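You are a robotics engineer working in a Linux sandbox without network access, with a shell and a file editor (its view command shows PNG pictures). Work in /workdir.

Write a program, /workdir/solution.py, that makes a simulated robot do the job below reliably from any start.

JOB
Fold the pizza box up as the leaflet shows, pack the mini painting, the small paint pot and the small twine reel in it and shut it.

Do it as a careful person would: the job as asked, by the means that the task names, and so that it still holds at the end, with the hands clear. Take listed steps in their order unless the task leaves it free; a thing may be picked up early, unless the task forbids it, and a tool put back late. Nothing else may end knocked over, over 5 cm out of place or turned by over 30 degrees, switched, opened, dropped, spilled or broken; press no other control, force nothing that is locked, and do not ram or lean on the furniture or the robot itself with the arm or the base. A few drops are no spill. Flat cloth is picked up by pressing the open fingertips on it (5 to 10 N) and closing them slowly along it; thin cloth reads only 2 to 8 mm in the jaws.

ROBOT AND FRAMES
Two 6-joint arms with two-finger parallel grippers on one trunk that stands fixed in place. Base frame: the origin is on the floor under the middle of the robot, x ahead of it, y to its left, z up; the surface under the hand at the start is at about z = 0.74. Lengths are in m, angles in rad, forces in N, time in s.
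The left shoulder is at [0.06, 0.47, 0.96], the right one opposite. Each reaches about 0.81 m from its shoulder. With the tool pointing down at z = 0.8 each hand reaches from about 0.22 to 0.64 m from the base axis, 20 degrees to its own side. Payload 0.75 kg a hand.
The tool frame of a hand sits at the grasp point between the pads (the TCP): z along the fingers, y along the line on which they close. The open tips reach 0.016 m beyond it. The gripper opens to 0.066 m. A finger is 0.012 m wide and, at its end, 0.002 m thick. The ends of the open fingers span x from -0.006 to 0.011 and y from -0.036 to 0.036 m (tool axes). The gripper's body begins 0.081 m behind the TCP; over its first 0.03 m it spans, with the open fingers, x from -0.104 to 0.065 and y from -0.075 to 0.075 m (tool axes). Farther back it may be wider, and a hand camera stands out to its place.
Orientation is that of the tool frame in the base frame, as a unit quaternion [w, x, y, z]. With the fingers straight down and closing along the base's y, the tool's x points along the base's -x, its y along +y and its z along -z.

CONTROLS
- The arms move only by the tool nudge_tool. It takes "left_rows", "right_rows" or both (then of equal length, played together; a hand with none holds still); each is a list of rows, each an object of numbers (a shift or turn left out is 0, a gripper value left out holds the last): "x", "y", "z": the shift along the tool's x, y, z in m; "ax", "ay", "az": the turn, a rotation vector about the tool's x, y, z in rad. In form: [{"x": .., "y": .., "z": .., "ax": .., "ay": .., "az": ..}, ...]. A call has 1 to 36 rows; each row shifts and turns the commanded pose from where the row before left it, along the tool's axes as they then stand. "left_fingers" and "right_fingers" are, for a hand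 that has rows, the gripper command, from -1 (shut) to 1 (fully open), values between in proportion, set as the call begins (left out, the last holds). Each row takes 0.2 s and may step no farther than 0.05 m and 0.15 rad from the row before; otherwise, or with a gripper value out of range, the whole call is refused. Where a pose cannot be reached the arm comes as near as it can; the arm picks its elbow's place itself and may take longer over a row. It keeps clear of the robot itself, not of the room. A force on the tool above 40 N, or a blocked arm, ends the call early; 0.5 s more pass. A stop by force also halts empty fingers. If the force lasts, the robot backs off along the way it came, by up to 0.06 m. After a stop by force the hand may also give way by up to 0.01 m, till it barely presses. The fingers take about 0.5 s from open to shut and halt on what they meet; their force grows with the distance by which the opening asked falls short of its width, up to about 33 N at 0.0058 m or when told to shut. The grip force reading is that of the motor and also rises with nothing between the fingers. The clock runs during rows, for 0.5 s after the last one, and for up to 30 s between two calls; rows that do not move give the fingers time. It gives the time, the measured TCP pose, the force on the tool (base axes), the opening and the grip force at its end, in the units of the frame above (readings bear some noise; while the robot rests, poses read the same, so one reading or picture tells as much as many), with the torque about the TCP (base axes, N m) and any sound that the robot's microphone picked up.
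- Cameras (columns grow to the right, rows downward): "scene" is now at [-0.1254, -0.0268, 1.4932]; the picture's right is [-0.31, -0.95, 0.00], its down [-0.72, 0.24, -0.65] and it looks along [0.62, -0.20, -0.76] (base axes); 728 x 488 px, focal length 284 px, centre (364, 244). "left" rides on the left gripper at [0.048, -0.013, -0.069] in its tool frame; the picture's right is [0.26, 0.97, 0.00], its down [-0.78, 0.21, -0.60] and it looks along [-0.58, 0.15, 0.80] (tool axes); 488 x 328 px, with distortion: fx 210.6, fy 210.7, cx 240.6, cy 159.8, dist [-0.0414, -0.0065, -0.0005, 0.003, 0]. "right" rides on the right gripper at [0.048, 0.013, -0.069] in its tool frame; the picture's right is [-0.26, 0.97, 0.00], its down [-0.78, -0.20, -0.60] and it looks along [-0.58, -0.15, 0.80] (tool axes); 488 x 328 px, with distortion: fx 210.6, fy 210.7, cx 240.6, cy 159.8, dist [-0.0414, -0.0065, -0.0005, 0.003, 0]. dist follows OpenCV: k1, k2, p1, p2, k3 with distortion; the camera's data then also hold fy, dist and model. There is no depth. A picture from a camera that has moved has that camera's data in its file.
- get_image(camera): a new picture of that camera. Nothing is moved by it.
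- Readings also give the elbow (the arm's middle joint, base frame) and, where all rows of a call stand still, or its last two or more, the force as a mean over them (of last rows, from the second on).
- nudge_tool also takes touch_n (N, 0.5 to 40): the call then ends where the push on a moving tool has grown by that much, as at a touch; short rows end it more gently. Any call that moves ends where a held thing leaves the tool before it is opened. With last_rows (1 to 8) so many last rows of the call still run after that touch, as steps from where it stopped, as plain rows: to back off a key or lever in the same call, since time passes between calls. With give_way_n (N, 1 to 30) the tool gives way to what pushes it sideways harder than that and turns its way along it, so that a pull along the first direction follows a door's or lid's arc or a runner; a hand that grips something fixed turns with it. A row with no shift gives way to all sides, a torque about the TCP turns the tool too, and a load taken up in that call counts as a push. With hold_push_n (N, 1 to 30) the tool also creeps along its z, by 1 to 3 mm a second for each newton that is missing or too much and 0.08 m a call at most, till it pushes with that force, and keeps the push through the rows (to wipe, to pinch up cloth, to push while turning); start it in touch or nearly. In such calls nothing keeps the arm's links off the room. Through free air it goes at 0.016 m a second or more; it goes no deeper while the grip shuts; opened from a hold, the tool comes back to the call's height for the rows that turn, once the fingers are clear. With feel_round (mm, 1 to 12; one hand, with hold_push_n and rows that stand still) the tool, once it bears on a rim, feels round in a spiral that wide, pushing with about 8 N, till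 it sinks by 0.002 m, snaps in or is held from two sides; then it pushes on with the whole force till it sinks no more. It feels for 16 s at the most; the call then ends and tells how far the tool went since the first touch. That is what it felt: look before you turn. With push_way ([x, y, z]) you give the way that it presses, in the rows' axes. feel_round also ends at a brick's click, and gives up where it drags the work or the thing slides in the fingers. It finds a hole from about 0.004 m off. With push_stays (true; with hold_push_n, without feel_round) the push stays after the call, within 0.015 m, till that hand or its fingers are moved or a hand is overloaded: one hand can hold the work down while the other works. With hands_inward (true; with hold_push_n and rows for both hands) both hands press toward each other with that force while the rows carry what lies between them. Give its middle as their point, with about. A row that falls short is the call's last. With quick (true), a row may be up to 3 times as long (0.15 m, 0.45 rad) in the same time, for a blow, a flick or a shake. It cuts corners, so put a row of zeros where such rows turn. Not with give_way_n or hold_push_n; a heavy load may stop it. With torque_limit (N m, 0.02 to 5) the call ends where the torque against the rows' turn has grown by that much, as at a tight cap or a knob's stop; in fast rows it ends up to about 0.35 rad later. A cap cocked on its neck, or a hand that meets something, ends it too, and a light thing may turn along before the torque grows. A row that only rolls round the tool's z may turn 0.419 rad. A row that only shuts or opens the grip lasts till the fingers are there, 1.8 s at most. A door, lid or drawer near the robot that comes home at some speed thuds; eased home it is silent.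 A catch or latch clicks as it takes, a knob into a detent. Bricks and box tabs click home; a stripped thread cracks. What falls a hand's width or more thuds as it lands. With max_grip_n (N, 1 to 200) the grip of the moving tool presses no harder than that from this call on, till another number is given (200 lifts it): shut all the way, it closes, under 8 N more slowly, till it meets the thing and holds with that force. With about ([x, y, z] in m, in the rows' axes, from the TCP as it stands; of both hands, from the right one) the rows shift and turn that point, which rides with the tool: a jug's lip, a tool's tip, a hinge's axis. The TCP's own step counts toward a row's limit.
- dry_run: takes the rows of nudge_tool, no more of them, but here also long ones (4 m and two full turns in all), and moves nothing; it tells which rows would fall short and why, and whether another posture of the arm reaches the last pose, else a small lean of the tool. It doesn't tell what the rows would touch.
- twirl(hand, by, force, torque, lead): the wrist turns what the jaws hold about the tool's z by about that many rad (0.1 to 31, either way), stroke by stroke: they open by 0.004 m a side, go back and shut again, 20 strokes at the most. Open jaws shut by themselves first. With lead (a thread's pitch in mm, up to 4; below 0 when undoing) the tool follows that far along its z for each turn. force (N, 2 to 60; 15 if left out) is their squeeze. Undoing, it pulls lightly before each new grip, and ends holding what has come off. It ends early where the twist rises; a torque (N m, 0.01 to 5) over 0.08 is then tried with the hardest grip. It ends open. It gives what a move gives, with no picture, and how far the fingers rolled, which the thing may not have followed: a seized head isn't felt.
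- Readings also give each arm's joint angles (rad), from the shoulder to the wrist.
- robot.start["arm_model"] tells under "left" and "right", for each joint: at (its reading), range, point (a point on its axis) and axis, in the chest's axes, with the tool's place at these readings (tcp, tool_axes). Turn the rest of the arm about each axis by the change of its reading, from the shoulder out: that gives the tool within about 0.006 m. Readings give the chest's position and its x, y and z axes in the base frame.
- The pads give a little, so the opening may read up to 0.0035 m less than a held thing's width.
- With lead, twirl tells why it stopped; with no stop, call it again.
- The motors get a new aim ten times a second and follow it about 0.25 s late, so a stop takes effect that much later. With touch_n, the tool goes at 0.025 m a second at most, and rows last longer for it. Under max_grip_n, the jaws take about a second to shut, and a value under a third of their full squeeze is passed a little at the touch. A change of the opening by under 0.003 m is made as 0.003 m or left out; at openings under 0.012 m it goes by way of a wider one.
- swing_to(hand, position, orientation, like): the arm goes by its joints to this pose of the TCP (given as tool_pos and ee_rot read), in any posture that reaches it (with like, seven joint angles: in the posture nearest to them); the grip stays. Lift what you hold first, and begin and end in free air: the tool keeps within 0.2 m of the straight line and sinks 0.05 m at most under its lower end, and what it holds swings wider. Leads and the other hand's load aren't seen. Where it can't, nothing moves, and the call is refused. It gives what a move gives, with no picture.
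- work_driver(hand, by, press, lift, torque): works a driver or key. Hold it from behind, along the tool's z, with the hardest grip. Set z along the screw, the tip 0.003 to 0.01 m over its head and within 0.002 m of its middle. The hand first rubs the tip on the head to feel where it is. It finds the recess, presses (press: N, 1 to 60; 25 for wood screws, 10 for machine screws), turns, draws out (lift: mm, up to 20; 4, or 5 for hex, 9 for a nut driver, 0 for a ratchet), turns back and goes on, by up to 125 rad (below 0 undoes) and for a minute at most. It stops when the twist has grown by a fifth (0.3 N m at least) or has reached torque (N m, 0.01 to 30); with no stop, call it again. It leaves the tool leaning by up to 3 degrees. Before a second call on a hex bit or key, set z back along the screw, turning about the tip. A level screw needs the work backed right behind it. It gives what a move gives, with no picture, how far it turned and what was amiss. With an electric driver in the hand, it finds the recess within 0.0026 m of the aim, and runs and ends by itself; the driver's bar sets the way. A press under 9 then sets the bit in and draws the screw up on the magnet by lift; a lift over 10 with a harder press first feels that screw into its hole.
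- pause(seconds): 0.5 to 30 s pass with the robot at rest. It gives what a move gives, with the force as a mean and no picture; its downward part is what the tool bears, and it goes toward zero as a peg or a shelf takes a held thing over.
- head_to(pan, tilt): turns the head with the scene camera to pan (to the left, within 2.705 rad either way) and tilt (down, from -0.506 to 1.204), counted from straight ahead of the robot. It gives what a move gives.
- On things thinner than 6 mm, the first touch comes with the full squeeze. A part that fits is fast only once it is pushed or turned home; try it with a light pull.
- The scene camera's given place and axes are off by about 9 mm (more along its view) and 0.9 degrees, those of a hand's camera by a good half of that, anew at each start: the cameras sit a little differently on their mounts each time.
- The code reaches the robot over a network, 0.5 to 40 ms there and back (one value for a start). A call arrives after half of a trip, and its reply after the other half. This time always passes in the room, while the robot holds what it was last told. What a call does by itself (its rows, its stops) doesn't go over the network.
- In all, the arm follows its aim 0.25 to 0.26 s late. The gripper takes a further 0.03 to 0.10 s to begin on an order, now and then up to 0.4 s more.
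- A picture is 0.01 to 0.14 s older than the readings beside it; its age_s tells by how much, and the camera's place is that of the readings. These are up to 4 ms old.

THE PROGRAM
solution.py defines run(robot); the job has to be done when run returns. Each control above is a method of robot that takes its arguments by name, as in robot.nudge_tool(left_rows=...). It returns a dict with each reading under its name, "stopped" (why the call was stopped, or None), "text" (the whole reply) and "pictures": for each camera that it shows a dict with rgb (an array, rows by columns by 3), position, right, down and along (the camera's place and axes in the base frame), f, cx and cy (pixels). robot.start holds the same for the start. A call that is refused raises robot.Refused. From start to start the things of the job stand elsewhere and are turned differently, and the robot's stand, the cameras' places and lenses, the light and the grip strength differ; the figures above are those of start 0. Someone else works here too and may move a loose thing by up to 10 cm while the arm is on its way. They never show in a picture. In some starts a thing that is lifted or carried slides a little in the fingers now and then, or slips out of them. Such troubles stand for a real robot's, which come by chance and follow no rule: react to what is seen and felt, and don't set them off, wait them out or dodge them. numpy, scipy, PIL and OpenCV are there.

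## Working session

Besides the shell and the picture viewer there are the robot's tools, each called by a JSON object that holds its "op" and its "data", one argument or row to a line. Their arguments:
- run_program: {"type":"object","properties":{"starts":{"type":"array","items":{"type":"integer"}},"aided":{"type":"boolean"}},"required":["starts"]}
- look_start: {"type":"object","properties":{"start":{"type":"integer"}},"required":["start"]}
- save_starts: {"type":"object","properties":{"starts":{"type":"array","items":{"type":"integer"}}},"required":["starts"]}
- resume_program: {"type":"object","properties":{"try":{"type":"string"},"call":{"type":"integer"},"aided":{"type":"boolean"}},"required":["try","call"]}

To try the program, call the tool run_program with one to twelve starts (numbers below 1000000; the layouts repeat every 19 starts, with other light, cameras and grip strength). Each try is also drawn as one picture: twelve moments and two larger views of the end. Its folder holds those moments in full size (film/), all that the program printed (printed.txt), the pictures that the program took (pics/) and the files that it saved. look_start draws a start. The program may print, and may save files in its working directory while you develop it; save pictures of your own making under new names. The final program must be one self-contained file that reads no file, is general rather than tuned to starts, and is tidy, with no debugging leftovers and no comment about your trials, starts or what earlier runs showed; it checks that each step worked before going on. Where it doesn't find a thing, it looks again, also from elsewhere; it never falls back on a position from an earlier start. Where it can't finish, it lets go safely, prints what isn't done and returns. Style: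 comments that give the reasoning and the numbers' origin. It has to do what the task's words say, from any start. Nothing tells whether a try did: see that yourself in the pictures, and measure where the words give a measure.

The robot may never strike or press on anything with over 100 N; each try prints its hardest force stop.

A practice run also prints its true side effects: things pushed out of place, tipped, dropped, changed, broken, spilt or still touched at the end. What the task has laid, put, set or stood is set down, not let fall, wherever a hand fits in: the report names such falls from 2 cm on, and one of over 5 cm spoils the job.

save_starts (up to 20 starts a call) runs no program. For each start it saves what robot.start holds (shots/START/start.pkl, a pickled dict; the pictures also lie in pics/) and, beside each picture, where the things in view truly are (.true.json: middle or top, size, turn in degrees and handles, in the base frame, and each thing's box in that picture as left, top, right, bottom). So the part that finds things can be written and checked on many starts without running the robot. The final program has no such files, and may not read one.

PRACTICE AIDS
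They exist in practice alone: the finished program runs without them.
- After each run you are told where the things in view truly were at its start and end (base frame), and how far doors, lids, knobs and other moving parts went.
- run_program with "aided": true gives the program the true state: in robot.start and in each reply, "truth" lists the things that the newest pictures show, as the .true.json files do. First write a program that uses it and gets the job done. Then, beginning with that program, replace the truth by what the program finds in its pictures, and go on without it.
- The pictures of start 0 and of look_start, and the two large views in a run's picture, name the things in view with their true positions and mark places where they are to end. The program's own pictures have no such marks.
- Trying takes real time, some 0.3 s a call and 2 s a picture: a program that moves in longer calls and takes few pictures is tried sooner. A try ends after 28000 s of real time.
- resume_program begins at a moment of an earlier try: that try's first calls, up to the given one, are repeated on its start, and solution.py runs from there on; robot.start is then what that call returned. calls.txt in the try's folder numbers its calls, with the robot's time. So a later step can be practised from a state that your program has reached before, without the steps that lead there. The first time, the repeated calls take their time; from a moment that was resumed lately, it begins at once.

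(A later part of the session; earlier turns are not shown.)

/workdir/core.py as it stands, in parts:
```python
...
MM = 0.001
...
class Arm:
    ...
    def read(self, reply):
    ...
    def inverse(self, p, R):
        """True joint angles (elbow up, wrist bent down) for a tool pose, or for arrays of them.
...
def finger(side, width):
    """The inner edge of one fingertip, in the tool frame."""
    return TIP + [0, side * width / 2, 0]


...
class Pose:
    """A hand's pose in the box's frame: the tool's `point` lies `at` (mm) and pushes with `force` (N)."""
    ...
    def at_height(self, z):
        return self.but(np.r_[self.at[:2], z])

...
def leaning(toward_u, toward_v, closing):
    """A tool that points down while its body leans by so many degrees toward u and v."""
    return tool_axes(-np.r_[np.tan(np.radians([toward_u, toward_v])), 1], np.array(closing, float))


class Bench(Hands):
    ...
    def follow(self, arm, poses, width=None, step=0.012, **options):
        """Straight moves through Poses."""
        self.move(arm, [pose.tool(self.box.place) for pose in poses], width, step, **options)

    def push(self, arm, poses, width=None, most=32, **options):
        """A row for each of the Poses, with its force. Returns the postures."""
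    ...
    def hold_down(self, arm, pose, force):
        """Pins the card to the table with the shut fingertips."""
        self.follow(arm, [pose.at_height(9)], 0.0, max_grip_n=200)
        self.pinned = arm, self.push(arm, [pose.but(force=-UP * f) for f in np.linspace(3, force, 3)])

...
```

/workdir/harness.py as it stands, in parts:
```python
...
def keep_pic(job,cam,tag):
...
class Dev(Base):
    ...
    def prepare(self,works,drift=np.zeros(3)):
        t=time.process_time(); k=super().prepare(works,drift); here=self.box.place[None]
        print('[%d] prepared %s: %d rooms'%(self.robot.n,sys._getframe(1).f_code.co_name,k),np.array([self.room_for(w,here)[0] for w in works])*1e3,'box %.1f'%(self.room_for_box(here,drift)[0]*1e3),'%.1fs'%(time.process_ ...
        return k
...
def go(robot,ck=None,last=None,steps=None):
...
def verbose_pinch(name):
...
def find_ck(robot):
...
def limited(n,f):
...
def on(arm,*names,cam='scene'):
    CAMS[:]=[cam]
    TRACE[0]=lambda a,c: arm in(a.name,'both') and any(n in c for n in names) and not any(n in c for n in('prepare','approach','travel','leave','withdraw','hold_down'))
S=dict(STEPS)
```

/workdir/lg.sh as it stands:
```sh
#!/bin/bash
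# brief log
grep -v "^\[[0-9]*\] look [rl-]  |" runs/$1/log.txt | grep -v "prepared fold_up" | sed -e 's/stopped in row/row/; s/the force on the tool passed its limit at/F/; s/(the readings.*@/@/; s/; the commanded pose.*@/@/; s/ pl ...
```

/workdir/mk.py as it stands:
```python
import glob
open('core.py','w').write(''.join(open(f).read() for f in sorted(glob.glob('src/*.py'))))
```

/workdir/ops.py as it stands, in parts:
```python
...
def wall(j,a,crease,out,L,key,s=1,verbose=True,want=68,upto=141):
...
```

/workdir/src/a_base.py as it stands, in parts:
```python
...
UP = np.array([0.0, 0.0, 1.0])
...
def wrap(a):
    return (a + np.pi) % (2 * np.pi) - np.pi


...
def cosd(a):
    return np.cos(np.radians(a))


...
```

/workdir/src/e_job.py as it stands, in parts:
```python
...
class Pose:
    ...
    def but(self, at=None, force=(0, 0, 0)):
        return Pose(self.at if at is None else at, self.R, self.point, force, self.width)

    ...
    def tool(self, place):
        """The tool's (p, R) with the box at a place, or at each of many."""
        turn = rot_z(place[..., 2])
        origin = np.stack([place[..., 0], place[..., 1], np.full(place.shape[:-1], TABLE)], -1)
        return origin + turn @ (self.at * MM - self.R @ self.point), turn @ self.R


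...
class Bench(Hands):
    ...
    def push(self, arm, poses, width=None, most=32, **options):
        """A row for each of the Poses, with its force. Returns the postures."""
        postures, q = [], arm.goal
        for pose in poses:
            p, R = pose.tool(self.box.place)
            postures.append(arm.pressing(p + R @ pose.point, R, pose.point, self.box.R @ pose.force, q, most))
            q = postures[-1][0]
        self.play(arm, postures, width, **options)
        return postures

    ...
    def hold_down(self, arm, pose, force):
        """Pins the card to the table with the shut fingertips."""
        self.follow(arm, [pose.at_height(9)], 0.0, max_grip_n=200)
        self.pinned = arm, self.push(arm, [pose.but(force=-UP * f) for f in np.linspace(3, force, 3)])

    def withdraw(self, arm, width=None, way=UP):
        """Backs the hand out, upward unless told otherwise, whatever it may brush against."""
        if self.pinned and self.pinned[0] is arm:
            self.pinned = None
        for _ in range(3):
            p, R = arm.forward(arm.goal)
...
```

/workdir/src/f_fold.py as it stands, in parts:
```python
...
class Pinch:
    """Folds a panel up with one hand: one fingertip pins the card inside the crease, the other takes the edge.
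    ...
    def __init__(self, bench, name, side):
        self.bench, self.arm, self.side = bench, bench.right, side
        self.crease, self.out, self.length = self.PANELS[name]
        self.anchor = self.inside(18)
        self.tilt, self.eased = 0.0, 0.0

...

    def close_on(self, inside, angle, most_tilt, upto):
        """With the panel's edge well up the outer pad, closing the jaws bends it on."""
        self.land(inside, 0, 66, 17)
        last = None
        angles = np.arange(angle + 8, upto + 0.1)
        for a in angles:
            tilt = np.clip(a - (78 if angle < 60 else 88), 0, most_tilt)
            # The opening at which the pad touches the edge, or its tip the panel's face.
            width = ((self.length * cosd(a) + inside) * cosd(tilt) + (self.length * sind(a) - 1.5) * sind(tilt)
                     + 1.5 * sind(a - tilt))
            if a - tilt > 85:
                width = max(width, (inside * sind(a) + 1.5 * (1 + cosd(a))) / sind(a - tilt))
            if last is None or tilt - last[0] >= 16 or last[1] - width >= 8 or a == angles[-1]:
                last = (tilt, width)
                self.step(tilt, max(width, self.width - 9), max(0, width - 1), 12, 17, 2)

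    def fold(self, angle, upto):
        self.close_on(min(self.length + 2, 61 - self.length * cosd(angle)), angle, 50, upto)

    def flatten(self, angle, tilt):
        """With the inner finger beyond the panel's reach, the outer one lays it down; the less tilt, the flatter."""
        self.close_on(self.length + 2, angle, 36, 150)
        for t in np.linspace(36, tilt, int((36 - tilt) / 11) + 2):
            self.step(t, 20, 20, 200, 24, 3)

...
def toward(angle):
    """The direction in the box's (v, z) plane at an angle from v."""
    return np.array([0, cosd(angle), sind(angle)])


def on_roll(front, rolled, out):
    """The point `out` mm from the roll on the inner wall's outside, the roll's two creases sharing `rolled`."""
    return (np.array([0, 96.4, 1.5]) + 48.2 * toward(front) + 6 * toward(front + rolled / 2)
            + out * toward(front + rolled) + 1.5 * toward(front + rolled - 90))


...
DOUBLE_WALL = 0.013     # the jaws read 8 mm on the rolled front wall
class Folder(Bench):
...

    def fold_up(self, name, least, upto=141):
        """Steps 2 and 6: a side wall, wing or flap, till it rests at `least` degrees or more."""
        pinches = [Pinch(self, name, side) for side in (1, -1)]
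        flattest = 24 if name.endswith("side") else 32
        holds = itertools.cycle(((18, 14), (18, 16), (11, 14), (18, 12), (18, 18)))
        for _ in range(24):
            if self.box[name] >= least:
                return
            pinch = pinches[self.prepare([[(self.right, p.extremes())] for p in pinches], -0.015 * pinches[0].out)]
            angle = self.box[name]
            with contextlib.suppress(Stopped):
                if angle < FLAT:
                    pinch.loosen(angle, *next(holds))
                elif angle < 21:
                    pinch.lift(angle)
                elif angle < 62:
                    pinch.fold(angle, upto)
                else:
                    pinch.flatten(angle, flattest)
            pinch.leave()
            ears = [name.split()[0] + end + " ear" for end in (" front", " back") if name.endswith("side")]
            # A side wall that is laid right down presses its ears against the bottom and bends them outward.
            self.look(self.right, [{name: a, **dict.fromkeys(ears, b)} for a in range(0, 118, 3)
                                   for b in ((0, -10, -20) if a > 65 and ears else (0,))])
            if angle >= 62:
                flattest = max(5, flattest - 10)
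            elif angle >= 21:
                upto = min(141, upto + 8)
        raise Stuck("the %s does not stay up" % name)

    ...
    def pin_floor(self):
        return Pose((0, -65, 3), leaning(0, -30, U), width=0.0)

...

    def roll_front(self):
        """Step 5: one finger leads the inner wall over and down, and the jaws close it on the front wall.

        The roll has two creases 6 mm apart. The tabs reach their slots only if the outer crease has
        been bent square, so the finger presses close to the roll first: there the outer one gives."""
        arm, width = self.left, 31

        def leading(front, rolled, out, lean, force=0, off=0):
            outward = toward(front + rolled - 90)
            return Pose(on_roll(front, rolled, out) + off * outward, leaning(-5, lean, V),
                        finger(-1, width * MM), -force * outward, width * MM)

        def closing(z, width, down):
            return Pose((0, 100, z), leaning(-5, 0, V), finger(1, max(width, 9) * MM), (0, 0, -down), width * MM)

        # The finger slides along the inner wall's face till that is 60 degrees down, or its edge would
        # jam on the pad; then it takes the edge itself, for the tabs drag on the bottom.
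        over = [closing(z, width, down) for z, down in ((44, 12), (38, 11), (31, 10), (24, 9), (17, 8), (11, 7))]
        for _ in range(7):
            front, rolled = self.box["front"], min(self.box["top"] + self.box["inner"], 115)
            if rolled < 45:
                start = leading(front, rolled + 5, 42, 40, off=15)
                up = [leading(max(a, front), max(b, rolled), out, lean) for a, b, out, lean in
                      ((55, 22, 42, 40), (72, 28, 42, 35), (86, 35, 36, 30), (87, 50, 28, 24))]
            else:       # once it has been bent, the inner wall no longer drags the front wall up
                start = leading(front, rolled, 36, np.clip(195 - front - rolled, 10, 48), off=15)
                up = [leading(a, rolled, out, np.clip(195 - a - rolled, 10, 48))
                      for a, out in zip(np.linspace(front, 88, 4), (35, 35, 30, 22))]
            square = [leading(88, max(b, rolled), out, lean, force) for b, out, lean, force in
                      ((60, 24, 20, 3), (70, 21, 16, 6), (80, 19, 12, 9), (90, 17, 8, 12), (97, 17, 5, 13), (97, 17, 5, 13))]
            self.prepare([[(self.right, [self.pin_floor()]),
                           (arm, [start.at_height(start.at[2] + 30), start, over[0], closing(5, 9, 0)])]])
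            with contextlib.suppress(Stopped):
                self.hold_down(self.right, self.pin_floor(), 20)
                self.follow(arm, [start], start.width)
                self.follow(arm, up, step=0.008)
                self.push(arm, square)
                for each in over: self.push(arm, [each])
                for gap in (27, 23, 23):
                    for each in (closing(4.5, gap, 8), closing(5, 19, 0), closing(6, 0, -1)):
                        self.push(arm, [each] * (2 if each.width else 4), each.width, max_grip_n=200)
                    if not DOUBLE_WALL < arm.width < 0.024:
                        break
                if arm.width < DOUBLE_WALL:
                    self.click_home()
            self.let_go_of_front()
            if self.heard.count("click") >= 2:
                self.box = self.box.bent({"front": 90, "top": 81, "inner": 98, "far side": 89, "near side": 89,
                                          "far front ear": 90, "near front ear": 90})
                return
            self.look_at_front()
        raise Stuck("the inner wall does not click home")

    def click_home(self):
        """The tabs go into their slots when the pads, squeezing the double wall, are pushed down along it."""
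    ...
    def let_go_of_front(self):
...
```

```bash
cd /workdir; python3 - <<'EOF'
s=open('src/f_fold.py').read()
a=s.index("    def roll_front(self):"); b=s.index("            self.let_go_of_front()")
new='''    def roll_front(self):
        """Step 5: one finger leads the inner wall over and down, and the jaws close it on the front wall."""
        arm = self.left

        def leading(front, rolled, out, lean, width, off=0):
            return Pose(on_roll(front, rolled, out) + off * toward(front + rolled - 90), leaning(-5, lean, V),
                        finger(-1, width * MM), width=width * MM)

        def closing(v, z, lean, width, down):
            return Pose((0, v, z), leaning(-5, lean, V), finger(1, max(width, 9) * MM), (0, 0, -down), width * MM)

        # The roll presses the ears down and so draws the side walls upright, but only while the front
        # wall does not bear on them: the outer finger lets that lean back by 5 degrees at first.
        # The inner finger stays on the inner wall's face till that is 60 degrees down, or its edge would
        # jam on the pad; then it takes the edge itself, for the tabs drag on the bottom.
        over = [closing(*step) for step in ((104, 43, 19, 50, 3), (104, 38, 16, 45, 5), (103.5, 36, 10, 41, 7),
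                                            (103, 33, 5, 36, 8), (101.5, 27, 0, 32, 8), (100, 19, 0, 28, 8),
                                            (99.5, 12, 0, 28, 7))]
        for _ in range(7):
            front, rolled = self.box["front"], min(self.box["top"] + self.box["inner"], 115)
            if rolled < 45:
                start = leading(front, rolled + 5, 42, 40, 56, off=15)
                up = [leading(max(a, front), max(b, rolled), 42, lean, 56) for a, b, lean in
                      ((55, 22, 40), (72, 28, 35), (86, 35, 30), (86, 60, 22))]
            else:       # once it has been bent, the inner wall no longer drags the front wall up
                start = leading(front, rolled, 36, np.clip(195 - front - rolled, 15, 48), 60, off=15)
                up = [leading(a, rolled, 36, np.clip(195 - a - rolled, 15, 48), 48) for a in np.linspace(front, 83, 4)]
            self.prepare([[(self.right, [self.pin_floor()]),
                           (arm, [start.at_height(start.at[2] + 30), start, over[0], over[4], closing(99, 5, 0, 9, 0)])]])
            with contextlib.suppress(Stopped):
                self.hold_down(self.right, self.pin_floor(), 20)
                self.follow(arm, [start], start.width)
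                self.follow(arm, up, up[0].width, 0.008)
                for each in over[0 if rolled < 70 else 2:]:
                    self.push(arm, [each] * 2, each.width, max_grip_n=200)
                for gap in (27, 23, 23):
                    for each in (closing(99, 4.5, 0, gap, 8), closing(99, 5, 0, 19, 0), closing(99, 6, 0, 0, -1)):
                        self.push(arm, [each] * (2 if each.width else 4), each.width)
                    if not DOUBLE_WALL < arm.width < 0.024:
                        break
                if arm.width < DOUBLE_WALL:
                    self.click_home()
'''
open('src/f_fold.py','w').write(s[:a]+new+s[b:])
EOF
python3 mk.py; cat > solution.py <<'EOF'
import sys; sys.path.insert(0,'/workdir')
from harness import *
def run(robot):
    ck=find_ck(robot).split('ck_')[1]; on('left','roll_front',cam='scene'); go(robot,steps=[(ck,None),('roll',limited(1,S['roll']))])
EOF
```

```text
(no output)
```

{"op": "resume_program", "data": {
  "try": "085_start18",
  "call": 435,
  "aided": true
}}

```text
start 18: the program ran to its end; ended at 745 s after 60 calls; force stops 0; side effects: none; picture: runs/089_start18/film.png
truly, at the start (base frame, m): pizza box middle [0.5, -0.242, 0.741], turned 178.0 degrees; mini painting middle [0.53, 0.095, 0.752], turned -110.0 degrees; pizza box inside top [0.5, -0.244, 0.743], turned 178.0 degrees; small paint pot middle [0.445, 0.125, 0.754], turned -110.0 degrees; small twine reel middle [0.372, 0.152, 0.754], turned -110.0 degrees; pizza box right side middle [0.384, -0.237, 0.741], turned to 0.0 degrees (shut 90.0, open 0.0); pizza box right front ear middle [0.39, -0.115, 0.741], turned to -0.0 degrees (shut 90.0, open 0.0); pizza box front wall middle [0.505, -0.121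, 0.741], turned to -0.0 degrees (shut 90.0, open 0.0); pizza box right back ear middle [0.38, -0.357, 0.741], turned to 0.0 degrees (shut 90.0, open 0.0); pizza box wall top middle [0.506, -0.094, 0.741], turned to -0.0 degrees (shut 90.0, open 0.0); pizza box back wall middle [0.495, -0.363, 0.741], turned to -0.0 degrees (shut 90.0, open 0.0); pizza box inner wall middle [0.507, -0.067, 0.741], turned to 0.0 degrees (shut 90.0, open 0.0); kit tray middle [0.454, 0.122, 0.745], turned -110.0 degrees; pizza box left side middle [0.615, -0.247, 0.741], turned to 0.0 degrees (shut 90.0, open 0.0); pizza box left front ear middle [0.62, -0.124, 0.741], turned to -0.0 degrees (shut 90.0, open 0.0); pizza box left back ear middle [0.61, -0.367, 0.741], turned to 0.0 degrees (shut 90.0, open 0.0)
truly, at the end (base frame, m): pizza box middle [0.334, -0.063, 0.741], turned -172.0 degrees; mini painting middle [0.53, 0.095, 0.752], turned -110.0 degrees; pizza box inside top [0.334, -0.065, 0.743], turned -172.0 degrees; small paint pot middle [0.445, 0.125, 0.754], turned -110.0 degrees; small twine reel middle [0.372, 0.152, 0.754], turned -110.0 degrees; pizza box wall top middle [0.32, 0.03, 0.79], turned to 80.0 degrees (shut 90.0, open 0.0); pizza box inner wall middle [0.321, 0.026, 0.767], turned to 99.0 degrees (shut 90.0, open 0.0); pizza box front wall middle [0.32, 0.033, 0.766], turned to 89.5 degrees (shut 90.0, open 0.0); pizza box left front ear middle [0.382, 0.039, 0.766], turned to 89.6 degrees (shut 90.0, open 0.0); pizza box left back ear middle [0.411, -0.145, 0.766], turned to 92.5 degrees (shut 90.0, open 0.0); pizza box right front ear middle [0.258, 0.021, 0.766], turned to 89.6 degrees (shut 90.0, open 0.0); pizza box right back ear middle [0.282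, -0.163, 0.766], turned to 93.4 degrees (shut 90.0, open 0.0); pizza box back wall middle [0.351, -0.182, 0.742], turned to 0.0 degrees (shut 90.0, open 0.0); pizza box left side middle [0.425, -0.05, 0.766], turned to 88.8 degrees (shut 90.0, open 0.0); pizza box right side middle [0.243, -0.076, 0.766], turned to 88.8 degrees (shut 90.0, open 0.0); pizza box lid middle [0.367, -0.297, 0.742], turned to -0.0 degrees (shut 90.0, open 0.0)
truly, parts that move: pizza box right side turns from 90 (shut) to 0 (open) degrees: 0 at the start, 0 to 91.9 on the way, 88.8 at the end; pizza box right front ear turns from 90 (shut) to 0 (open) degrees: -0 at the start, -0 to 103.8 on the way, 89.6 at the end; pizza box front wall turns from 90 (shut) to 0 (open) degrees: -0 at the start, -0 to 92.5 on the way, 89.5 at the end; pizza box right back ear turns from 90 (shut) to 0 (open) degrees: 0 at the start, 0 to 93.5 on the way, 93.4 at the end; pizza box wall top turns from 90 (shut) to 0 (open) degrees: -0 at the start, -0 to 97.1 on the way, 80 at the end; pizza box back wall turns from 90 (shut) to 0 (open) degrees: -0 at the start, -0.1 to 0.4 on the way, 0 at the end; pizza box inner wall turns from 90 (shut) to 0 (open) degrees: 0 at the start, 0 to 110.1 on the way, 99 at the end; pizza box left side turns from 90 (shut) to 0 (open) degrees: 0 at the start, 0 to 90.1 on the way, 88.8 at the end
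CHECKPOINT roll call 494 t=744 real 45 cpu 5
[495] end fS=89 nS=89 fFE=90 nFE=90 fBE=92 nBE=93 F=90 T=80 I=99 [334. -63.   8.]
```

```bash
cd /workdir; sed -n '7,36p' runs/089_start18/log.txt | cut -c1-180
```

```text
[454] prepared roll_front: 0 rooms [10.7] box 2.2 2.9s
  [457] roll_front:1625 l [  3. 224.  20.] [  0. 181.  56.] miss [0. 2. 0.] w56 F [-2.  3.  3.] g0 |  box [-3. -0. -0.] z0
  [459] roll_front:1626 l [  3. 118.  61.] [ 1. 66. 82.] miss [1. 3. 2.] w56 F [-4.  9.  4.] g0 | fS=83.4 fFE=117.5 nFE=103.8 F=92.5 T=29.6 I=13.2 box [-2.  1. -0.] z0
  [461] roll_front:1628 l [  2. 106.  49.] [ 1. 59. 66.] miss [2. 2. 7.] w50 F [-1.  6.  6.] g1 | nS=80.6 fFE=108.9 T=53.3 box [-2.  1. -0.] z0
  [463] roll_front:1628 l [  1. 105.  45.] [ 1. 61. 58.] miss [1. 1. 7.] w46 F [-1.  2.  6.] g2 | fS=84.7 nS=83.5 fFE=96.5 T=67.7 box [-2.  1. -0.] z0
  [465] roll_front:1628 l [  1. 106.  40.] [ 0. 66. 47.] miss [1. 3. 4.] w41 F [-2.  5.  6.] g1 | fS=89.3 nS=90.1 fFE=90.1 nFE=98.1 F=82.2 T=90.5 box [-2.  1. -0.] z0
  [467] roll_front:1628 l [  1. 104.  40.] [ 1. 66. 44.] miss [1. 0. 7.] w38 F [-1.  4. 10.] g5 | fS=90.1 nS=91.7 I=18.4 box [-2.  1. -0.] z0
  [469] roll_front:1628 l [  1. 103.  40.] [ 1. 69. 40.] miss [ 1.  1. 13.] w34 F [-4. 10. 17.] g9 | nFE=97.2 F=84.0 T=81.4 I=36.4 box [-2.  1. -0.] z0
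  [471] roll_front:1628 l [ -2. 103.  18.] [-1. 75. 19.] miss [-2.  3. -0.] w28 F [-0.  0.  5.] g2 | nS=90.0 fFE=89.5 nFE=89.5 F=88.6 T=97.1 I=56.8 box [-2.  1. -0.] z0
  [473] roll_front:1628 l [ -3. 100.  14.] [-3. 71. 14.] miss [-3. -0.  2.] w28 F [-1.  1.  3.] g1 | I=55.0 box [-2.  1. -0.] z0
  [475] roll_front:1631 l [-3. 99.  5.] [-3. 72.  6.] miss [-3.  0.  1.] w27 F [-0. -1.  6.] g1 | I=60.9 box [-2.  1. -0.] z0
  [477] roll_front:1631 l [-3. 99.  7.] [-3. 78.  7.] miss [-3. -1.  2.] w20 F [  6. -16.  -8.] g12 | fS=89.3 nS=89.2 T=83.3 I=82.0 box [-2.  1. -0.] z1
  [479] roll_front:1631 l [-3. 98.  7.] [-3. 90.  7.] miss [-3. -0.  1.] w8 F [ 3. -9. -3.] g28 | fS=88.4 nS=88.4 F=89.9 T=71.0 I=109.1 box [-2.  1. -0.] z0
  [481] click_home:1649 l [ -1. 101.  24.] [-1. 85. 24.] miss [-1. -0.  0.] w16 F [ 1. -2. -5.] g0 | T=69.7 box [-2.  1. -0.] z0
  [483] click_home:1650 l [-1. 98. 25.] [-1. 90. 25.] miss [-1.  0.  1.] w8 F [ 0.  1. -0.] g24 | I=110.1 box [-2.  1. -0.] z1
  [485] click_home:1651 l [-0. 98. 26.] [-1. 90. 26.] miss [-0.  0.  2.] w8 F [ 0. -1. -0.] g24 |  box [-2.  1. -0.] z1
   [487] heard: click, click @ roll_front:1635 click_home:1653
  [487] click_home:1653 l [-0. 99. 14.] [ 0. 90. 14.] miss [-0.  1.  2.] w9 F [ 2. -3. 24.] g18 | T=80.4 I=100.1 box [-2.  1. -0.] z0
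  [489] click_home:1653 l [-0. 99. 12.] [-0. 90. 13.] miss [-0.  1.  1.] w8 F [  4. -12.  22.] g18 |  box [-2.  1. -0.] z0
  [491] click_home:1653 l [-0. 99. 12.] [-0. 90. 12.] miss [-0.  1.  0.] w8 F [ 3. -8.  6.] g18 |  box [-2.  1. -0.] z0
CHECKPOINT roll call 494 t=744 real 45 cpu 5
[495] end fS=89 nS=89 fFE=90 nFE=90 fBE=92 nBE=93 F=90 T=80 I=99 [334. -63.   8.]
```

```bash
cd /workdir; python3 - <<'EOF'
s=open('src/e_job.py').read()
s=s.replace('''            for pose in poses:
                q = arm.inverse(*pose.tool(places))
                hull,''','''            q = None
            for pose in poses:
                before, q = q, arm.inverse(*pose.tool(places))
                if before is not None:      # the tool cannot roll through its stop
                    q[:, 5] = before[:, 5] + wrap(q[:, 5] - before[:, 5])
                hull,''')
s=s.replace('''        self.follow(arm, [pose.at_height(9)], 0.0, max_grip_n=200)
        self.pinned = arm, self.push(arm, [pose.but(force=-UP * f) for f in np.linspace(3, force, 3)])
''','''        self.follow(arm, [pose.at_height(9)], 0.0, max_grip_n=200)
        self.push(arm, [pose.but(force=-UP * f) for f in (2, force / 3)])
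        for _ in range(2):      # a reading near 40 N would end the other hand's calls too
            force = max(5, min(force, force + 31 - arm.force if _ else force / 3 + 29 - arm.force))
            self.pinned = arm, self.push(arm, [pose.but(force=-UP * force)] * 2)
            if arm.force < 33:
                break
''')
open('src/e_job.py','w').write(s)
s=open('src/f_fold.py').read()
s=s.replace('''    def close_on(self, inside, angle, most_tilt, upto):
        """With the panel's edge well up the outer pad, closing the jaws bends it on."""
''','''    def close_on(self, angle, most_tilt, upto):
        """With the panel's edge well up the outer pad, closing the jaws bends it on."""
        inside = min(self.length + 2, 60 - self.length * cosd(angle))
''')
s=s.replace("self.close_on(min(self.length + 2, 61 - self.length * cosd(angle)), angle, 50, upto)","self.close_on(angle, 50, upto)")
s=s.replace("self.close_on(self.length + 2, angle, 36, 150)","self.close_on(angle, 36, 150)")
open('src/f_fold.py','w').write(s)
EOF
python3 mk.py; cat > solution.py <<'EOF'
import sys; sys.path.insert(0,'/workdir')
from harness import *
def run(robot): go(robot)
EOF
cat src/a_base.py
```

```text
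import contextlib
import itertools
import re

import cv2
import numpy as np
from scipy.ndimage import map_coordinates
from scipy.spatial.transform import Rotation

MM = 0.001
TABLE = 0.74                    # height of the table top (given)
CARD = 0.003                    # thickness of the card
HANDS = ("left", "right")
UP = np.array([0.0, 0.0, 1.0])


class Stuck(Exception):
    """A step could not be done; the message says which."""


class Stopped(Exception):
    """A move ended early on force."""


class Slipped(Stopped):
    """A move ended early because something left the jaws; the argument is the rest of the move."""


# ---------------------------------------------------------------- geometry

def unit(v):
    v = np.asarray(v, float)
    return v / (np.linalg.norm(v, axis=-1, keepdims=True) + 1e-12)


def rot(v):
    """Rotation matrix of a rotation vector."""
    return cv2.Rodrigues(np.array(v, float))[0]


def rotvec(R):
    return Rotation.from_matrix(R).as_rotvec()


def turn_in_plane(a, i, j):
    """Rotation matrices, one for each angle in a, that turn axis i toward axis j."""
    R = np.zeros(np.shape(a) + (3, 3))
    R[..., 3 - i - j, 3 - i - j] = 1
    R[..., i, i] = R[..., j, j] = np.cos(a)
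    R[..., j, i] = np.sin(a)
    R[..., i, j] = -np.sin(a)
    return R


def rot_z(a):
    return turn_in_plane(a, 0, 1)


def rot_y(a):
    return turn_in_plane(a, 2, 0)


def wrap(a):
    return (a + np.pi) % (2 * np.pi) - np.pi


def sind(a):
    return np.sin(np.radians(a))


def cosd(a):
    return np.cos(np.radians(a))


def tool_axes(along, closing):
    """Orientation of a tool whose fingers point `along` and close on `closing`."""
    z = unit(along)
    y = unit(closing - z * np.dot(closing, z))
    return np.column_stack([np.cross(y, z), y, z])


DOWN = tool_axes(-UP, np.array([0.0, 1.0, 0.0]))


# ---------------------------------------------------------------- cameras

class Camera:
    """Pinhole camera with lens distortion; R's columns are right, down and along."""

    def __init__(self, R, t, lens):
        self.R, self.t, self.lens = R, t, lens

    @staticmethod
    def of(picture):
        axes = np.array([picture["right"], picture["down"], picture["along"]], float).T
        u, _, vt = np.linalg.svd(axes)
        lens = (picture["f"], picture.get("fy", picture["f"]), picture["cx"], picture["cy"],
                *picture.get("dist", np.zeros(5)))
        return Camera(u @ vt, np.array(picture["position"], float), lens)

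    def moved(self, x):
        """The camera shifted by x[:3] and turned by the rotation vector x[3:]."""
        return Camera(rot(x[3:]) @ self.R, self.t + x[:3], self.lens)

    def carried(self, p, R):
        """The camera, given in a frame, as seen from outside that frame (p, R)."""
        return Camera(R @ self.R, p + R @ self.t, self.lens)

    def depth(self, points):
        return (points - self.t) @ self.R[:, 2]

    def project(self, points):
        fx, fy, cx, cy, k1, k2, p1, p2, k3 = self.lens
        q = (np.asarray(points, float) - self.t) @ self.R
        z = np.maximum(q[..., 2], 1e-3)
        x, y = q[..., 0] / z, q[..., 1] / z
        r2 = np.minimum(x * x + y * y, 3.0)     # beyond this the lens polynomial folds back
        g = 1 + r2 * (k1 + r2 * (k2 + r2 * k3))
        return np.stack([fx * (x * g + 2 * p1 * x * y + p2 * (r2 + 2 * x * x)) + cx,
                         fy * (y * g + 2 * p2 * x * y + p1 * (r2 + 2 * y * y)) + cy], -1)

    def rays(self, pixels):
        fx, fy, cx, cy = self.lens[:4]
        K = np.array([[fx, 0, cx], [0, fy, cy], [0, 0, 1.0]])
        pixels = np.asarray(pixels, float).reshape(-1, 1, 2)
        xy = cv2.undistortPoints(pixels, K, np.array(self.lens[4:], float))[:, 0]
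        return np.column_stack([xy, np.ones(len(xy))]) @ self.R.T

    def on_level(self, pixels, z):
        """Where the pixels' rays meet the level plane at height z."""
        d = self.rays(pixels)
        return self.t + d * ((z - self.t[2]) / np.minimum(d[:, 2], -1e-3))[:, None]


def level_view(image, camera, xs, ys, z):
    """The picture resampled on the grid xs (rows) by ys (columns) at height z; NaN off the picture."""
    X, Y = np.meshgrid(xs, ys, indexing="ij")
    at = camera.project(np.stack([X, Y, np.full_like(X, z)], -1)).astype(np.float32)
    return cv2.remap(image.astype(np.float32), at[..., 0], at[..., 1], cv2.INTER_LINEAR,
                     borderMode=cv2.BORDER_CONSTANT, borderValue=(np.nan,) * 3)


def profiles(image, at, tangent, normal, steps):
    """Image values across edges: one row an edge point, averaged over 3 px along the edge."""
    xy = at[:, None] + normal[:, None] * steps[None, :, None]
    return sum(map_coordinates(image, [xy[..., 1] + k * tangent[:, 1:], xy[..., 0] + k * tangent[:, :1]],
                               order=1, mode="nearest") for k in (-1, 0, 1)) / 3


def peaks(score, steps):
    """Place (to a fraction of a step) and height of each row's highest true peak."""
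    inner = score[:, 1:-1]
    is_peak = (inner >= score[:, :-2]) & (inner >= score[:, 2:]) & (score[:, :-2] > 0) & (score[:, 2:] > 0)
    heights = np.where(is_peak, inner, 0)
    i = heights.argmax(1) + 1
    rows = np.arange(len(i))
    a, b, c = score[rows, i - 1], score[rows, i], score[rows, i + 1]
    fraction = np.clip(0.5 * (a - c) / np.minimum(a - 2 * b + c, -1e-9), -1, 1)
    return steps[i] + fraction * (steps[1] - steps[0]), heights[rows, i - 1]


def robust_fit(residuals, start, scale, steps):
    """Gauss-Newton steps with Cauchy weights. residuals(x) gives (measurements, priors)."""
    x = np.array(start, float)
    for _ in range(steps):
        r, prior = residuals(x)
        weights = np.r_[1 / np.sqrt(1 + (r / scale) ** 2), np.ones(len(prior))]
        now = np.r_[r, prior]
        J = np.column_stack([np.concatenate(residuals(x + d)) - now for d in np.eye(len(x)) * 1e-5]) / 1e-5
        step = np.linalg.lstsq(J * weights[:, None], -now * weights, rcond=None)[0]
        x += step
        if np.abs(step).max() < 2e-5:
            break
    return x


class Shot:
    """A picture, with its colours scaled so that the bare table reads (1, 1, 1)."""

    def __init__(self, name, picture, joints=None, width=None):
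        self.name, self.joints, self.width = name, joints, width
        self.given = Camera.of(picture)
        raw = np.asarray(picture["rgb"], np.float32)
        self.rgb = raw / self.table_colour(raw)
        smooth = cv2.GaussianBlur(self.rgb, (0, 0), 0.65)
        self.light = smooth.mean(-1)    # table 1, card 0.8 and less in shade, robot under 0.4
        self.tint = tint_of(smooth)     # card 0.15 to 0.25, table and robot 0, tray -0.08

    def table_colour(self, raw):
        # Of the bright pixels that look onto the work area, the table's are the least brown
        # ones but for the bluish tray, which is darker.
        rows, cols = np.mgrid[2:raw.shape[0]:6, 2:raw.shape[1]:6].reshape(2, -1)
        spots = self.given.on_level(np.column_stack([cols, rows]), TABLE)
        seen = raw[rows, cols]
        near = (spots[:, 0] > 0.15) & (spots[:, 0] < 0.75) & (np.abs(spots[:, 1] + 0.1) < 0.6)
        seen = seen[near] if near.sum() > 100 else seen
        seen = seen[seen.mean(1) > 0.7 * np.percentile(seen.mean(1), 90)]
        brown = np.log((seen[:, 0] + 1) / (seen[:, 2] + 1))
        return np.median(seen[brown < np.percentile(brown, 10) + 0.12], 0) + 1

    def shows(self, pixels, margin=4):
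        rows, cols = self.light.shape
        return ((pixels > margin) & (pixels < np.array([cols, rows]) - 1 - margin)).all(-1)


def tint_of(rgb):
    """How much redder than blue a colour is, whatever the light on it."""
    return (rgb[..., 0] - rgb[..., 2]) / (rgb[..., 0] + rgb[..., 2] + 0.1)


def best_match(votes, xs, ys, shapes):
    """Slides each of shapes {turn: square array} over a top view. Best (x, y, turn) and its score."""
    best = (None, -np.inf)
    for turn, shape in shapes.items():
        score = cv2.filter2D(votes.astype(np.float32), -1, shape.astype(np.float32),
                             borderType=cv2.BORDER_CONSTANT) / shape[shape > 0].sum()
        i, j = np.unravel_index(score.argmax(), score.shape)
        if score[i, j] > best[1]:
            best = (np.array([xs[i], ys[j], turn]), float(score[i, j]))
    return best


def drawn(polygons, cell, half):
    """The polygons (m, about the middle) filled in on a square top view of 2 half + 1 cells."""
    shape = np.zeros((2 * half + 1,) * 2, np.uint8)
    for corners in polygons:
        corners = np.round((corners[:, 1::-1] / cell + half) * 16).astype(np.int32)
        cv2.fillPoly(shape, [corners], 1, shift=4)
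    return shape


def disc(cells):
    return cv2.getStructuringElement(cv2.MORPH_ELLIPSE, (2 * cells + 1,) * 2)


def ringed(shape, cells):
    """1 on the shape and -1 on a ring round it."""
    return 2.0 * shape - cv2.dilate(shape, disc(cells))
```

{"op": "resume_program", "data": {
  "try": "089_start18",
  "call": 494,
  "aided": true
}}

```text
start 18: the program ran to its end; ended at 1425 s after 468 calls; force stops 0; side effects: none; picture: runs/090_start18/film.png
truly, at the start (base frame, m): pizza box middle [0.5, -0.242, 0.741], turned 178.0 degrees; mini painting middle [0.53, 0.095, 0.752], turned -110.0 degrees; pizza box inside top [0.5, -0.244, 0.743], turned 178.0 degrees; small paint pot middle [0.445, 0.125, 0.754], turned -110.0 degrees; small twine reel middle [0.372, 0.152, 0.754], turned -110.0 degrees; pizza box right side middle [0.384, -0.237, 0.741], turned to 0.0 degrees (shut 90.0, open 0.0); pizza box right front ear middle [0.39, -0.115, 0.741], turned to -0.0 degrees (shut 90.0, open 0.0); pizza box front wall middle [0.505, -0.121, 0.741], turned to -0.0 degrees (shut 90.0, open 0.0); pizza box right back ear middle [0.38, -0.357, 0.741], turned to 0.0 degrees (shut 90.0, open 0.0); pizza box wall top middle [0.506, -0.094, 0.741], turned to -0.0 degrees (shut 90.0, open 0.0); pizza box back wall middle [0.495, -0.363, 0.741], turned to -0.0 degrees (shut 90.0, open 0.0); pizza box inner wall middle [0.507, -0.067, 0.741], turned to 0.0 degrees (shut 90.0, open 0.0); kit tray middle [0.454, 0.122, 0.745], turned -110.0 degrees; pizza box left side middle [0.615, -0.247, 0.741], turned to 0.0 degrees (shut 90.0, open 0.0); pizza box left front ear middle [0.62, -0.124, 0.741], turned to -0.0 degrees (shut 90.0,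 open 0.0); pizza box left back ear middle [0.61, -0.367, 0.741], turned to 0.0 degrees (shut 90.0, open 0.0)
truly, at the end (base frame, m): pizza box middle [0.477, -0.103, 0.741], turned 162.0 degrees; mini painting middle [0.53, 0.095, 0.752], turned -110.0 degrees; pizza box inside top [0.477, -0.104, 0.743], turned 162.0 degrees; small paint pot middle [0.445, 0.125, 0.754], turned -110.0 degrees; small twine reel middle [0.372, 0.152, 0.754], turned -110.0 degrees; pizza box right lid wing middle [0.302, -0.298, 0.742], turned to 0.7 degrees (shut 90.0, open 0.0); pizza box lid middle [0.404, -0.327, 0.741], turned to 0.0 degrees (shut 90.0, open 0.0); pizza box lid flap middle [0.369, -0.433, 0.742], turned to 0.4 degrees (shut 90.0, open 0.0); pizza box right back ear middle [0.387, -0.17, 0.766], turned to 92.9 degrees (shut 90.0, open 0.0); pizza box back wall middle [0.44, -0.218, 0.741], turned to -0.0 degrees (shut 90.0, open 0.0); pizza box left lid wing middle [0.487, -0.358, 0.76], turned to 85.8 degrees (shut 90.0, open 0.0); pizza box left back ear middle [0.51, -0.211, 0.766], turned to 92.0 degrees (shut 90.0, open 0.0); pizza box right side middle [0.39, -0.074, 0.766], turned to 88.7 degrees (shut 90.0, open 0.0); pizza box left side middle [0.565, -0.132, 0.766], turned to 88.7 degrees (shut 90.0, open 0.0); pizza box right front ear middle [0.447, 0.005, 0.766], turned to 89.6 degrees (shut 90.0, open 0.0); pizza box wall top middle [0.506, -0.014, 0.79], turned to 80.2 degrees (shut 90.0, open 0.0)
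truly, parts that move: pizza box right side turns from 90 (shut) to 0 (open) degrees: 0 at the start, 0 to 91.9 on the way, 88.7 at the end; pizza box right front ear turns from 90 (shut) to 0 (open) degrees: -0 at the start, -0 to 103.8 on the way, 89.6 at the end; pizza box front wall turns from 90 (shut) to 0 (open) degrees: -0 at the start, -0 to 92.5 on the way, 89.5 at the end; pizza box right back ear turns from 90 (shut) to 0 (open) degrees: 0 at the start, 0 to 93.5 on the way, 92.9 at the end; pizza box wall top turns from 90 (shut) to 0 (open) degrees: -0 at the start, -0 to 97.1 on the way, 80.2 at the end; pizza box back wall turns from 90 (shut) to 0 (open) degrees: -0 at the start, -0.7 to 0.4 on the way, -0 at the end; pizza box inner wall turns from 90 (shut) to 0 (open) degrees: 0 at the start, 0 to 110.1 on the way, 98.8 at the end; pizza box left side turns from 90 (shut) to 0 (open) degrees: 0 at the start, 0 to 90.1 on the way, 88.7 at the end
FAILED in nw Stuck('the near wing does not stay up') 
[962] end fS=89 nS=89 fFE=90 nFE=90 fBE=92 nBE=93 F=90 T=80 I=99 fW=86 [ 477. -103.  -18.]
```

```bash
cd /workdir; ./lg.sh 090_start18 140 | grep -v resync | head -70
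```

```text
from 089_start18/ck_roll
[494] shift clamp [91.6 0. 28. ] from [336. -62. 8.] to [392. -28. -20.]
[498] look r F=86(-4) | at [335. -64. 8.] share 0.83
[505] look - fBE=89(-4) | at [393. -30. -19.] share 0.92
[508] look r fBE=94 | at [392. -30. -19.] share 0.90
[521] look r fW=1 | at [390. -30. -20.] share 0.90
[535] look r fW=6 | at [385. -30. -21.] share 0.89
[549] look r F=85(-5) fW=35 | at [382. -30. -22.] share 0.90
[571] look r fW=73 | at [378. -28. -23.] share 0.85
[592] look r fW=86 | at [373. -26. -24.] share 0.89
CHECKPOINT fw call 592 t=880 real 107 cpu 8
[592] shift clamp [-91.6 0. 28. ] from [373. -26. -24.] to [488. -64. -16.]
[619] look r nW=1 | at [491. -64. -17.] share 0.94
[633] look r nW=0 | at [492. -65. -16.] share 0.92
[651] look r nW=-0 | at [492. -66. -15.] share 0.97
[665] look r nW=1 | at [492. -68. -15.] share 0.95
[679] look r nW=1 | at [491. -70. -14.] share 0.95
[693] look r nW=1 | at [491. -72. -14.] share 0.95
[710] look r nW=1 | at [491. -75. -14.] share 0.91
[728] look r nW=0 | at [491. -77. -15.] share 0.96
[742] look r T=75(-5) nW=0 | at [489. -78. -15.] share 0.96
[756] look r T=75(-5) nW=-0 | at [486. -80. -15.] share 0.96
[770] look r T=75(-5) nW=1 | at [484. -84. -16.] share 0.96
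[784] look r T=74(-6) nW=1 | at [481. -85. -17.] share 0.94
[799] look r T=73(-7) nW=-0 | at [478. -89. -18.] share 0.94
[813] look r T=73(-7) nW=-0 | at [478. -91. -18.] share 0.94
[827] look r T=73(-8) nW=-0 | at [475. -94. -19.] share 0.91
[830] look r T=73(-8) | at [475. -94. -19.] share 0.94
[844] look r T=72(-8) nW=2 | at [476. -97. -19.] share 0.94
[858] look r fBE=90 T=72(-8) nW=1 | at [478. -96. -19.] share 0.96
[873] look r T=72(-8) nW=-0 | at [479. -97. -18.] share 0.94
[876] look r T=72(-8) | at [479. -96. -18.] share 0.92
[890] look r T=72(-9)!! nW=-1 | at [479. -97. -18.] share 0.91
[904] look r T=72(-8) nW=-0 | at [ 479. -100. -18.] share 0.95
[918] look r T=73(-7) nW=-0 | at [ 478. -101. -19.] share 0.95
[932] look r T=74(-6) nW=-0 | at [ 479. -101. -19.] share 0.97
[947] look r T=75(-5) nW=-1 | at [ 481. -101. -18.] share 0.97
[961] look r T=75(-5) nW=0 | at [ 480. -103. -18.] share 0.97
FAILED in nw Stuck('the near wing does not stay up') 
[962] end fS=89 nS=89 fFE=90 nFE=90 fBE=92 nBE=93 F=90 T=80 I=99 fW=86 [ 477. -103. -18.]
```

```bash
cd /workdir; cat > solution.py <<'EOF'
import sys; sys.path.insert(0,'/workdir')
from harness import *
def run(robot):
    verbose_pinch(None)
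    st=Pinch.step
    def step(p,tilt,width,opening,grip,down,inward=0.0,rate=5.0,rows=1):
        if rate==1.0:
            for t in (2,4,7,12,24): st(p,t,width,opening,grip,down,inward,rate,rows)
            keep_pic(p.bench,'right','loosen')
        else: st(p,tilt,width,opening,grip,down,inward,rate,rows)
    Pinch.step=step
    ck=find_ck(robot).split('ck_')[1]; go(robot,steps=[(ck,None),('nw',limited(2,S['nw']))])
EOF
sed -i "s/def fold_up(self, name, least, upto=141):/def fold_up(self, name, least, upto=141):/; s/self.bench, self.arm, self.side = bench, bench.right, side/self.bench, self.arm, self.name, self.side = bench, bench.right, name, side/" src/f_fold.py; python3 mk.py
```

```text
(no output)
```

{"op": "resume_program", "data": {
  "try": "090_start18",
  "call": 592,
  "aided": true
}}

```text
start 18: the program ran to its end; ended at 947 s after 74 calls; force stops 0; side effects: none; picture: runs/091_start18/film.png
truly, at the start (base frame, m): pizza box middle [0.5, -0.242, 0.741], turned 178.0 degrees; mini painting middle [0.53, 0.095, 0.752], turned -110.0 degrees; pizza box inside top [0.5, -0.244, 0.743], turned 178.0 degrees; small paint pot middle [0.445, 0.125, 0.754], turned -110.0 degrees; small twine reel middle [0.372, 0.152, 0.754], turned -110.0 degrees; pizza box right side middle [0.384, -0.237, 0.741], turned to 0.0 degrees (shut 90.0, open 0.0); pizza box right front ear middle [0.39, -0.115, 0.741], turned to -0.0 degrees (shut 90.0, open 0.0); pizza box front wall middle [0.505, -0.121, 0.741], turned to -0.0 degrees (shut 90.0, open 0.0); pizza box right back ear middle [0.38, -0.357, 0.741], turned to 0.0 degrees (shut 90.0, open 0.0); pizza box wall top middle [0.506, -0.094, 0.741], turned to -0.0 degrees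 (shut 90.0, open 0.0); pizza box back wall middle [0.495, -0.363, 0.741], turned to -0.0 degrees (shut 90.0, open 0.0); pizza box inner wall middle [0.507, -0.067, 0.741], turned to 0.0 degrees (shut 90.0, open 0.0); kit tray middle [0.454, 0.122, 0.745], turned -110.0 degrees; pizza box left side middle [0.615, -0.247, 0.741], turned to 0.0 degrees (shut 90.0, open 0.0); pizza box left front ear middle [0.62, -0.124, 0.741], turned to -0.0 degrees (shut 90.0, open 0.0); pizza box left back ear middle [0.61, -0.367, 0.741], turned to 0.0 degrees (shut 90.0, open 0.0)
truly, at the end (base frame, m): pizza box middle [0.489, -0.065, 0.742], turned 165.0 degrees; mini painting middle [0.53, 0.095, 0.752], turned -110.0 degrees; pizza box inside top [0.488, -0.066, 0.743], turned 165.0 degrees; small paint pot middle [0.445, 0.125, 0.754], turned -110.0 degrees; small twine reel middle [0.372, 0.152, 0.754], turned -110.0 degrees; pizza box right lid wing middle [0.324, -0.268, 0.742], turned to 1.2 degrees (shut 90.0, open 0.0); pizza box lid middle [0.427, -0.293, 0.741], turned to 0.0 degrees (shut 90.0, open 0.0); pizza box lid flap middle [0.398, -0.4, 0.742], turned to 0.3 degrees (shut 90.0, open 0.0); pizza box back wall middle [0.457, -0.181, 0.742], turned to -0.0 degrees (shut 90.0, open 0.0); pizza box left lid wing middle [0.511, -0.319, 0.76], turned to 86.2 degrees (shut 90.0, open 0.0); pizza box left back ear middle [0.527, -0.171, 0.766], turned to 92.3 degrees (shut 90.0, open 0.0); pizza box right side middle [0.4, -0.041, 0.766], turned to 88.7 degrees (shut 90.0, open 0.0); pizza box left side middle [0.578, -0.089, 0.766], turned to 88.7 degrees (shut 90.0, open 0.0); pizza box wall top middle [0.513, 0.026, 0.79], turned to 80.1 degrees (shut 90.0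, open 0.0); pizza box inner wall middle [0.512, 0.022, 0.767], turned to 98.9 degrees (shut 90.0, open 0.0); pizza box front wall middle [0.514, 0.029, 0.766], turned to 89.5 degrees (shut 90.0, open 0.0)
truly, parts that move: pizza box right side turns from 90 (shut) to 0 (open) degrees: 0 at the start, 0 to 88.8 on the way, 88.7 at the end; pizza box right front ear turns from 90 (shut) to 0 (open) degrees: -0 at the start, -0 to 89.6 on the way, 89.6 at the end; pizza box front wall turns from 90 (shut) to 0 (open) degrees: -0 at the start, -0 to 89.5 on the way, 89.5 at the end; pizza box right back ear turns from 90 (shut) to 0 (open) degrees: 0 at the start, 0 to 93.4 on the way, 93.2 at the end; pizza box wall top turns from 90 (shut) to 0 (open) degrees: -0 at the start, -0 to 80.1 on the way, 80.1 at the end; pizza box back wall turns from 90 (shut) to 0 (open) degrees: -0 at the start, -0.7 to 0.1 on the way, -0 at the end; pizza box inner wall turns from 90 (shut) to 0 (open) degrees: 0 at the start, 0 to 99 on the way, 98.9 at the end; pizza box left side turns from 90 (shut) to 0 (open) degrees: 0 at the start, 0 to 88.8 on the way, 88.7 at the end
FAILED in nw Stuck('enough') 
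[666] end fS=89 nS=89 fFE=90 nFE=90 fBE=92 nBE=93 F=90 T=80 I=99 fW=86 nW=1 [489. -65. -15.]
```

```bash
cd /workdir; cat runs/091_start18/log.txt | cut -c1-170
```

```text
from 090_start18/ck_fw
[592] shift clamp [-91.6   0.   28. ] from [373. -26. -24.] to [488. -64. -16.]
[595] look r  | at [374. -26. -24.] err [0.6 0.2 0.5] play 1 share 0.83 0.3s
[602] look -  | at [490. -63. -17.] err [-0.  -0.6  0.4] play 0 share 0.98 0.2s
[605] look r  | at [490. -63. -17.] err [ 0.1 -0.7  0.4] play 1 share 0.96 0.3s
[606] prepared fold_up: 0 rooms [17.4 18. ] box 8.6 2.8s
  [610] t-2.8 op None g200 in [ -70.1 -253.9    2.2] out [-133.5 -252.4   -0.4] w 63.5 F [-1. -2. 20.] sq 2 | 0 [0.488, -0.062]
  [612] t-2.8 op 50 g9 in [ -71.1 -254.     1.9] out [-127.1 -253.2   -0.3] w 56.0 F [-0. -0. 19.] sq 8 | 0 [0.487, -0.062]
  [614] t-2.8 op 50 g14 in [ -74.5 -257.9    2.1] out [-125.5 -257.4   -0.1] w 51.0 F [3. 8. 3.] sq 4 | 0 [0.485, -0.064]
  [616] t2.0 op None g14 in [ -74.3 -258.9    1.9] out [-125.  -258.4    4. ] w 50.8 F [-9. -6. 20.] sq 2 | 6 [0.484, -0.065]
  [618] t4.0 op None g14 in [ -74.4 -258.9    1.9] out [-123.3 -258.4    5.6] w 49.0 F [-9. -7. 22.] sq 0 | 1 [0.484, -0.065]
  [620] t7.0 op None g14 in [ -74.2 -259.     1.9] out [-122.6 -258.3    8. ] w 48.8 F [-10.  -8.  25.] sq 0 | 1 [0.484, -0.065]
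  [622] t12.0 op None g14 in [ -74.3 -258.9    2.1] out [-121.5 -258.2   12.3] w 48.3 F [-10. -10.  26.] sq 0 | 1 [0.484, -0.065]
  [624] t24.0 op None g14 in [ -72.8 -257.9    2.2] out [-116.2 -257.1   21. ] w 47.3 F [-13.  -9.  27.] sq 0 | 1 [0.486, -0.064]
  [626] t24.0 op None g12 in [ -72.9 -258.1    2.5] out [-117.6 -257.3   22.5] w 49.0 F [-8. -6. 12.] sq 0 | 1 [0.486, -0.064]
  [628] t16.0 op 54 g12 in [ -71.4 -256.7    2.2] out [-122.7 -256.1   17.4] w 53.5 F [3. 2. 5.] sq 0 | 1 [0.487, -0.063]
  [630] t8.0 op 60 g12 in [ -70.2 -256.1    2.2] out [-129.1 -255.3   11.2] w 59.5 F [4. 4. 3.] sq 0 | 1 [0.488, -0.063]
  [632] t0.0 op 66 g12 in [ -68.9 -255.7    2.3] out [-134.9 -254.7    2.7] w 66.0 F [6. 5. 3.] sq 0 | 1 [0.489, -0.063]
[635] look r nW=2 | at [491. -63. -16.] err [-0.  -0.   0.6] play 1 share 0.92 0.6s
[636] prepared fold_up: 0 rooms [17.4 17.9] box 8.4 0.0s
  [640] t-2.6 op None g200 in [ -72.7 -254.     1.9] out [-136.  -253.    -0.3] w 63.3 F [-2. -1. 22.] sq 1 | 1 [0.489, -0.063]
  [642] t-2.6 op 50 g9 in [ -74.1 -254.     1.7] out [-127.5 -253.4   -0.2] w 53.5 F [-0.  1. 16.] sq 10 | 1 [0.488, -0.063]
  [644] t-2.6 op 48 g16 in [ -77.8 -259.1    2.2] out [-126.2 -258.8    0.4] w 48.5 F [3. 8. 5.] sq 2 | 1 [0.485, -0.066]
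  [646] t2.0 op None g16 in [ -77.7 -259.1    1.7] out [-126.  -258.8    3.8] w 48.3 F [-8. -6. 22.] sq 1 | 6 [0.485, -0.066]
  [648] t4.0 op None g16 in [ -77.6 -259.1    1.8] out [-124.  -258.6    5.4] w 46.5 F [-9. -6. 24.] sq 0 | 1 [0.485, -0.066]
  [650] t7.0 op None g16 in [ -77.6 -258.9    2.1] out [-123.8 -258.4    8. ] w 46.5 F [-9. -7. 23.] sq 0 | 1 [0.485, -0.066]
  [652] t12.0 op None g16 in [ -77.4 -259.     1.9] out [-122.4 -258.4   11.7] w 46.0 F [-12.  -8.  25.] sq 0 | 1 [0.485, -0.066]
  [654] t24.0 op None g16 in [ -76.1 -258.1    2.3] out [-117.5 -257.4   20. ] w 45.0 F [-15.  -9.  27.] sq 0 | 1 [0.487, -0.065]
  [656] t24.0 op None g12 in [ -76.4 -258.3    2.5] out [-118.8 -257.6   21.5] w 46.5 F [-8. -8. 15.] sq 0 | 1 [0.487, -0.065]
  [658] t16.0 op 52 g12 in [ -74.3 -256.6    2.5] out [-124.2 -255.9   17.2] w 52.0 F [4. 2. 6.] sq 0 | 1 [0.489, -0.064]
  [660] t8.0 op 59 g12 in [ -73.  -255.7    2.2] out [-131.4 -255.2   10.5] w 59.0 F [5. 4. 3.] sq 0 | 1 [0.49, -0.063]
  [662] t0.0 op 66 g12 in [ -75.2 -256.6    2.1] out [-141.2 -255.5    2.7] w 66.0 F [6. 5. 2.] sq 0 | 1 [0.489, -0.065]
[665] look r nW=2 | at [492. -65. -15.] err [0.3 0.2 0. ] play 1 share 0.94 0.6s
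FAILED in nw Stuck('enough') 
[666] end fS=89 nS=89 fFE=90 nFE=90 fBE=92 nBE=93 F=90 T=80 I=99 fW=86 nW=1 [489. -65. -15.]
```

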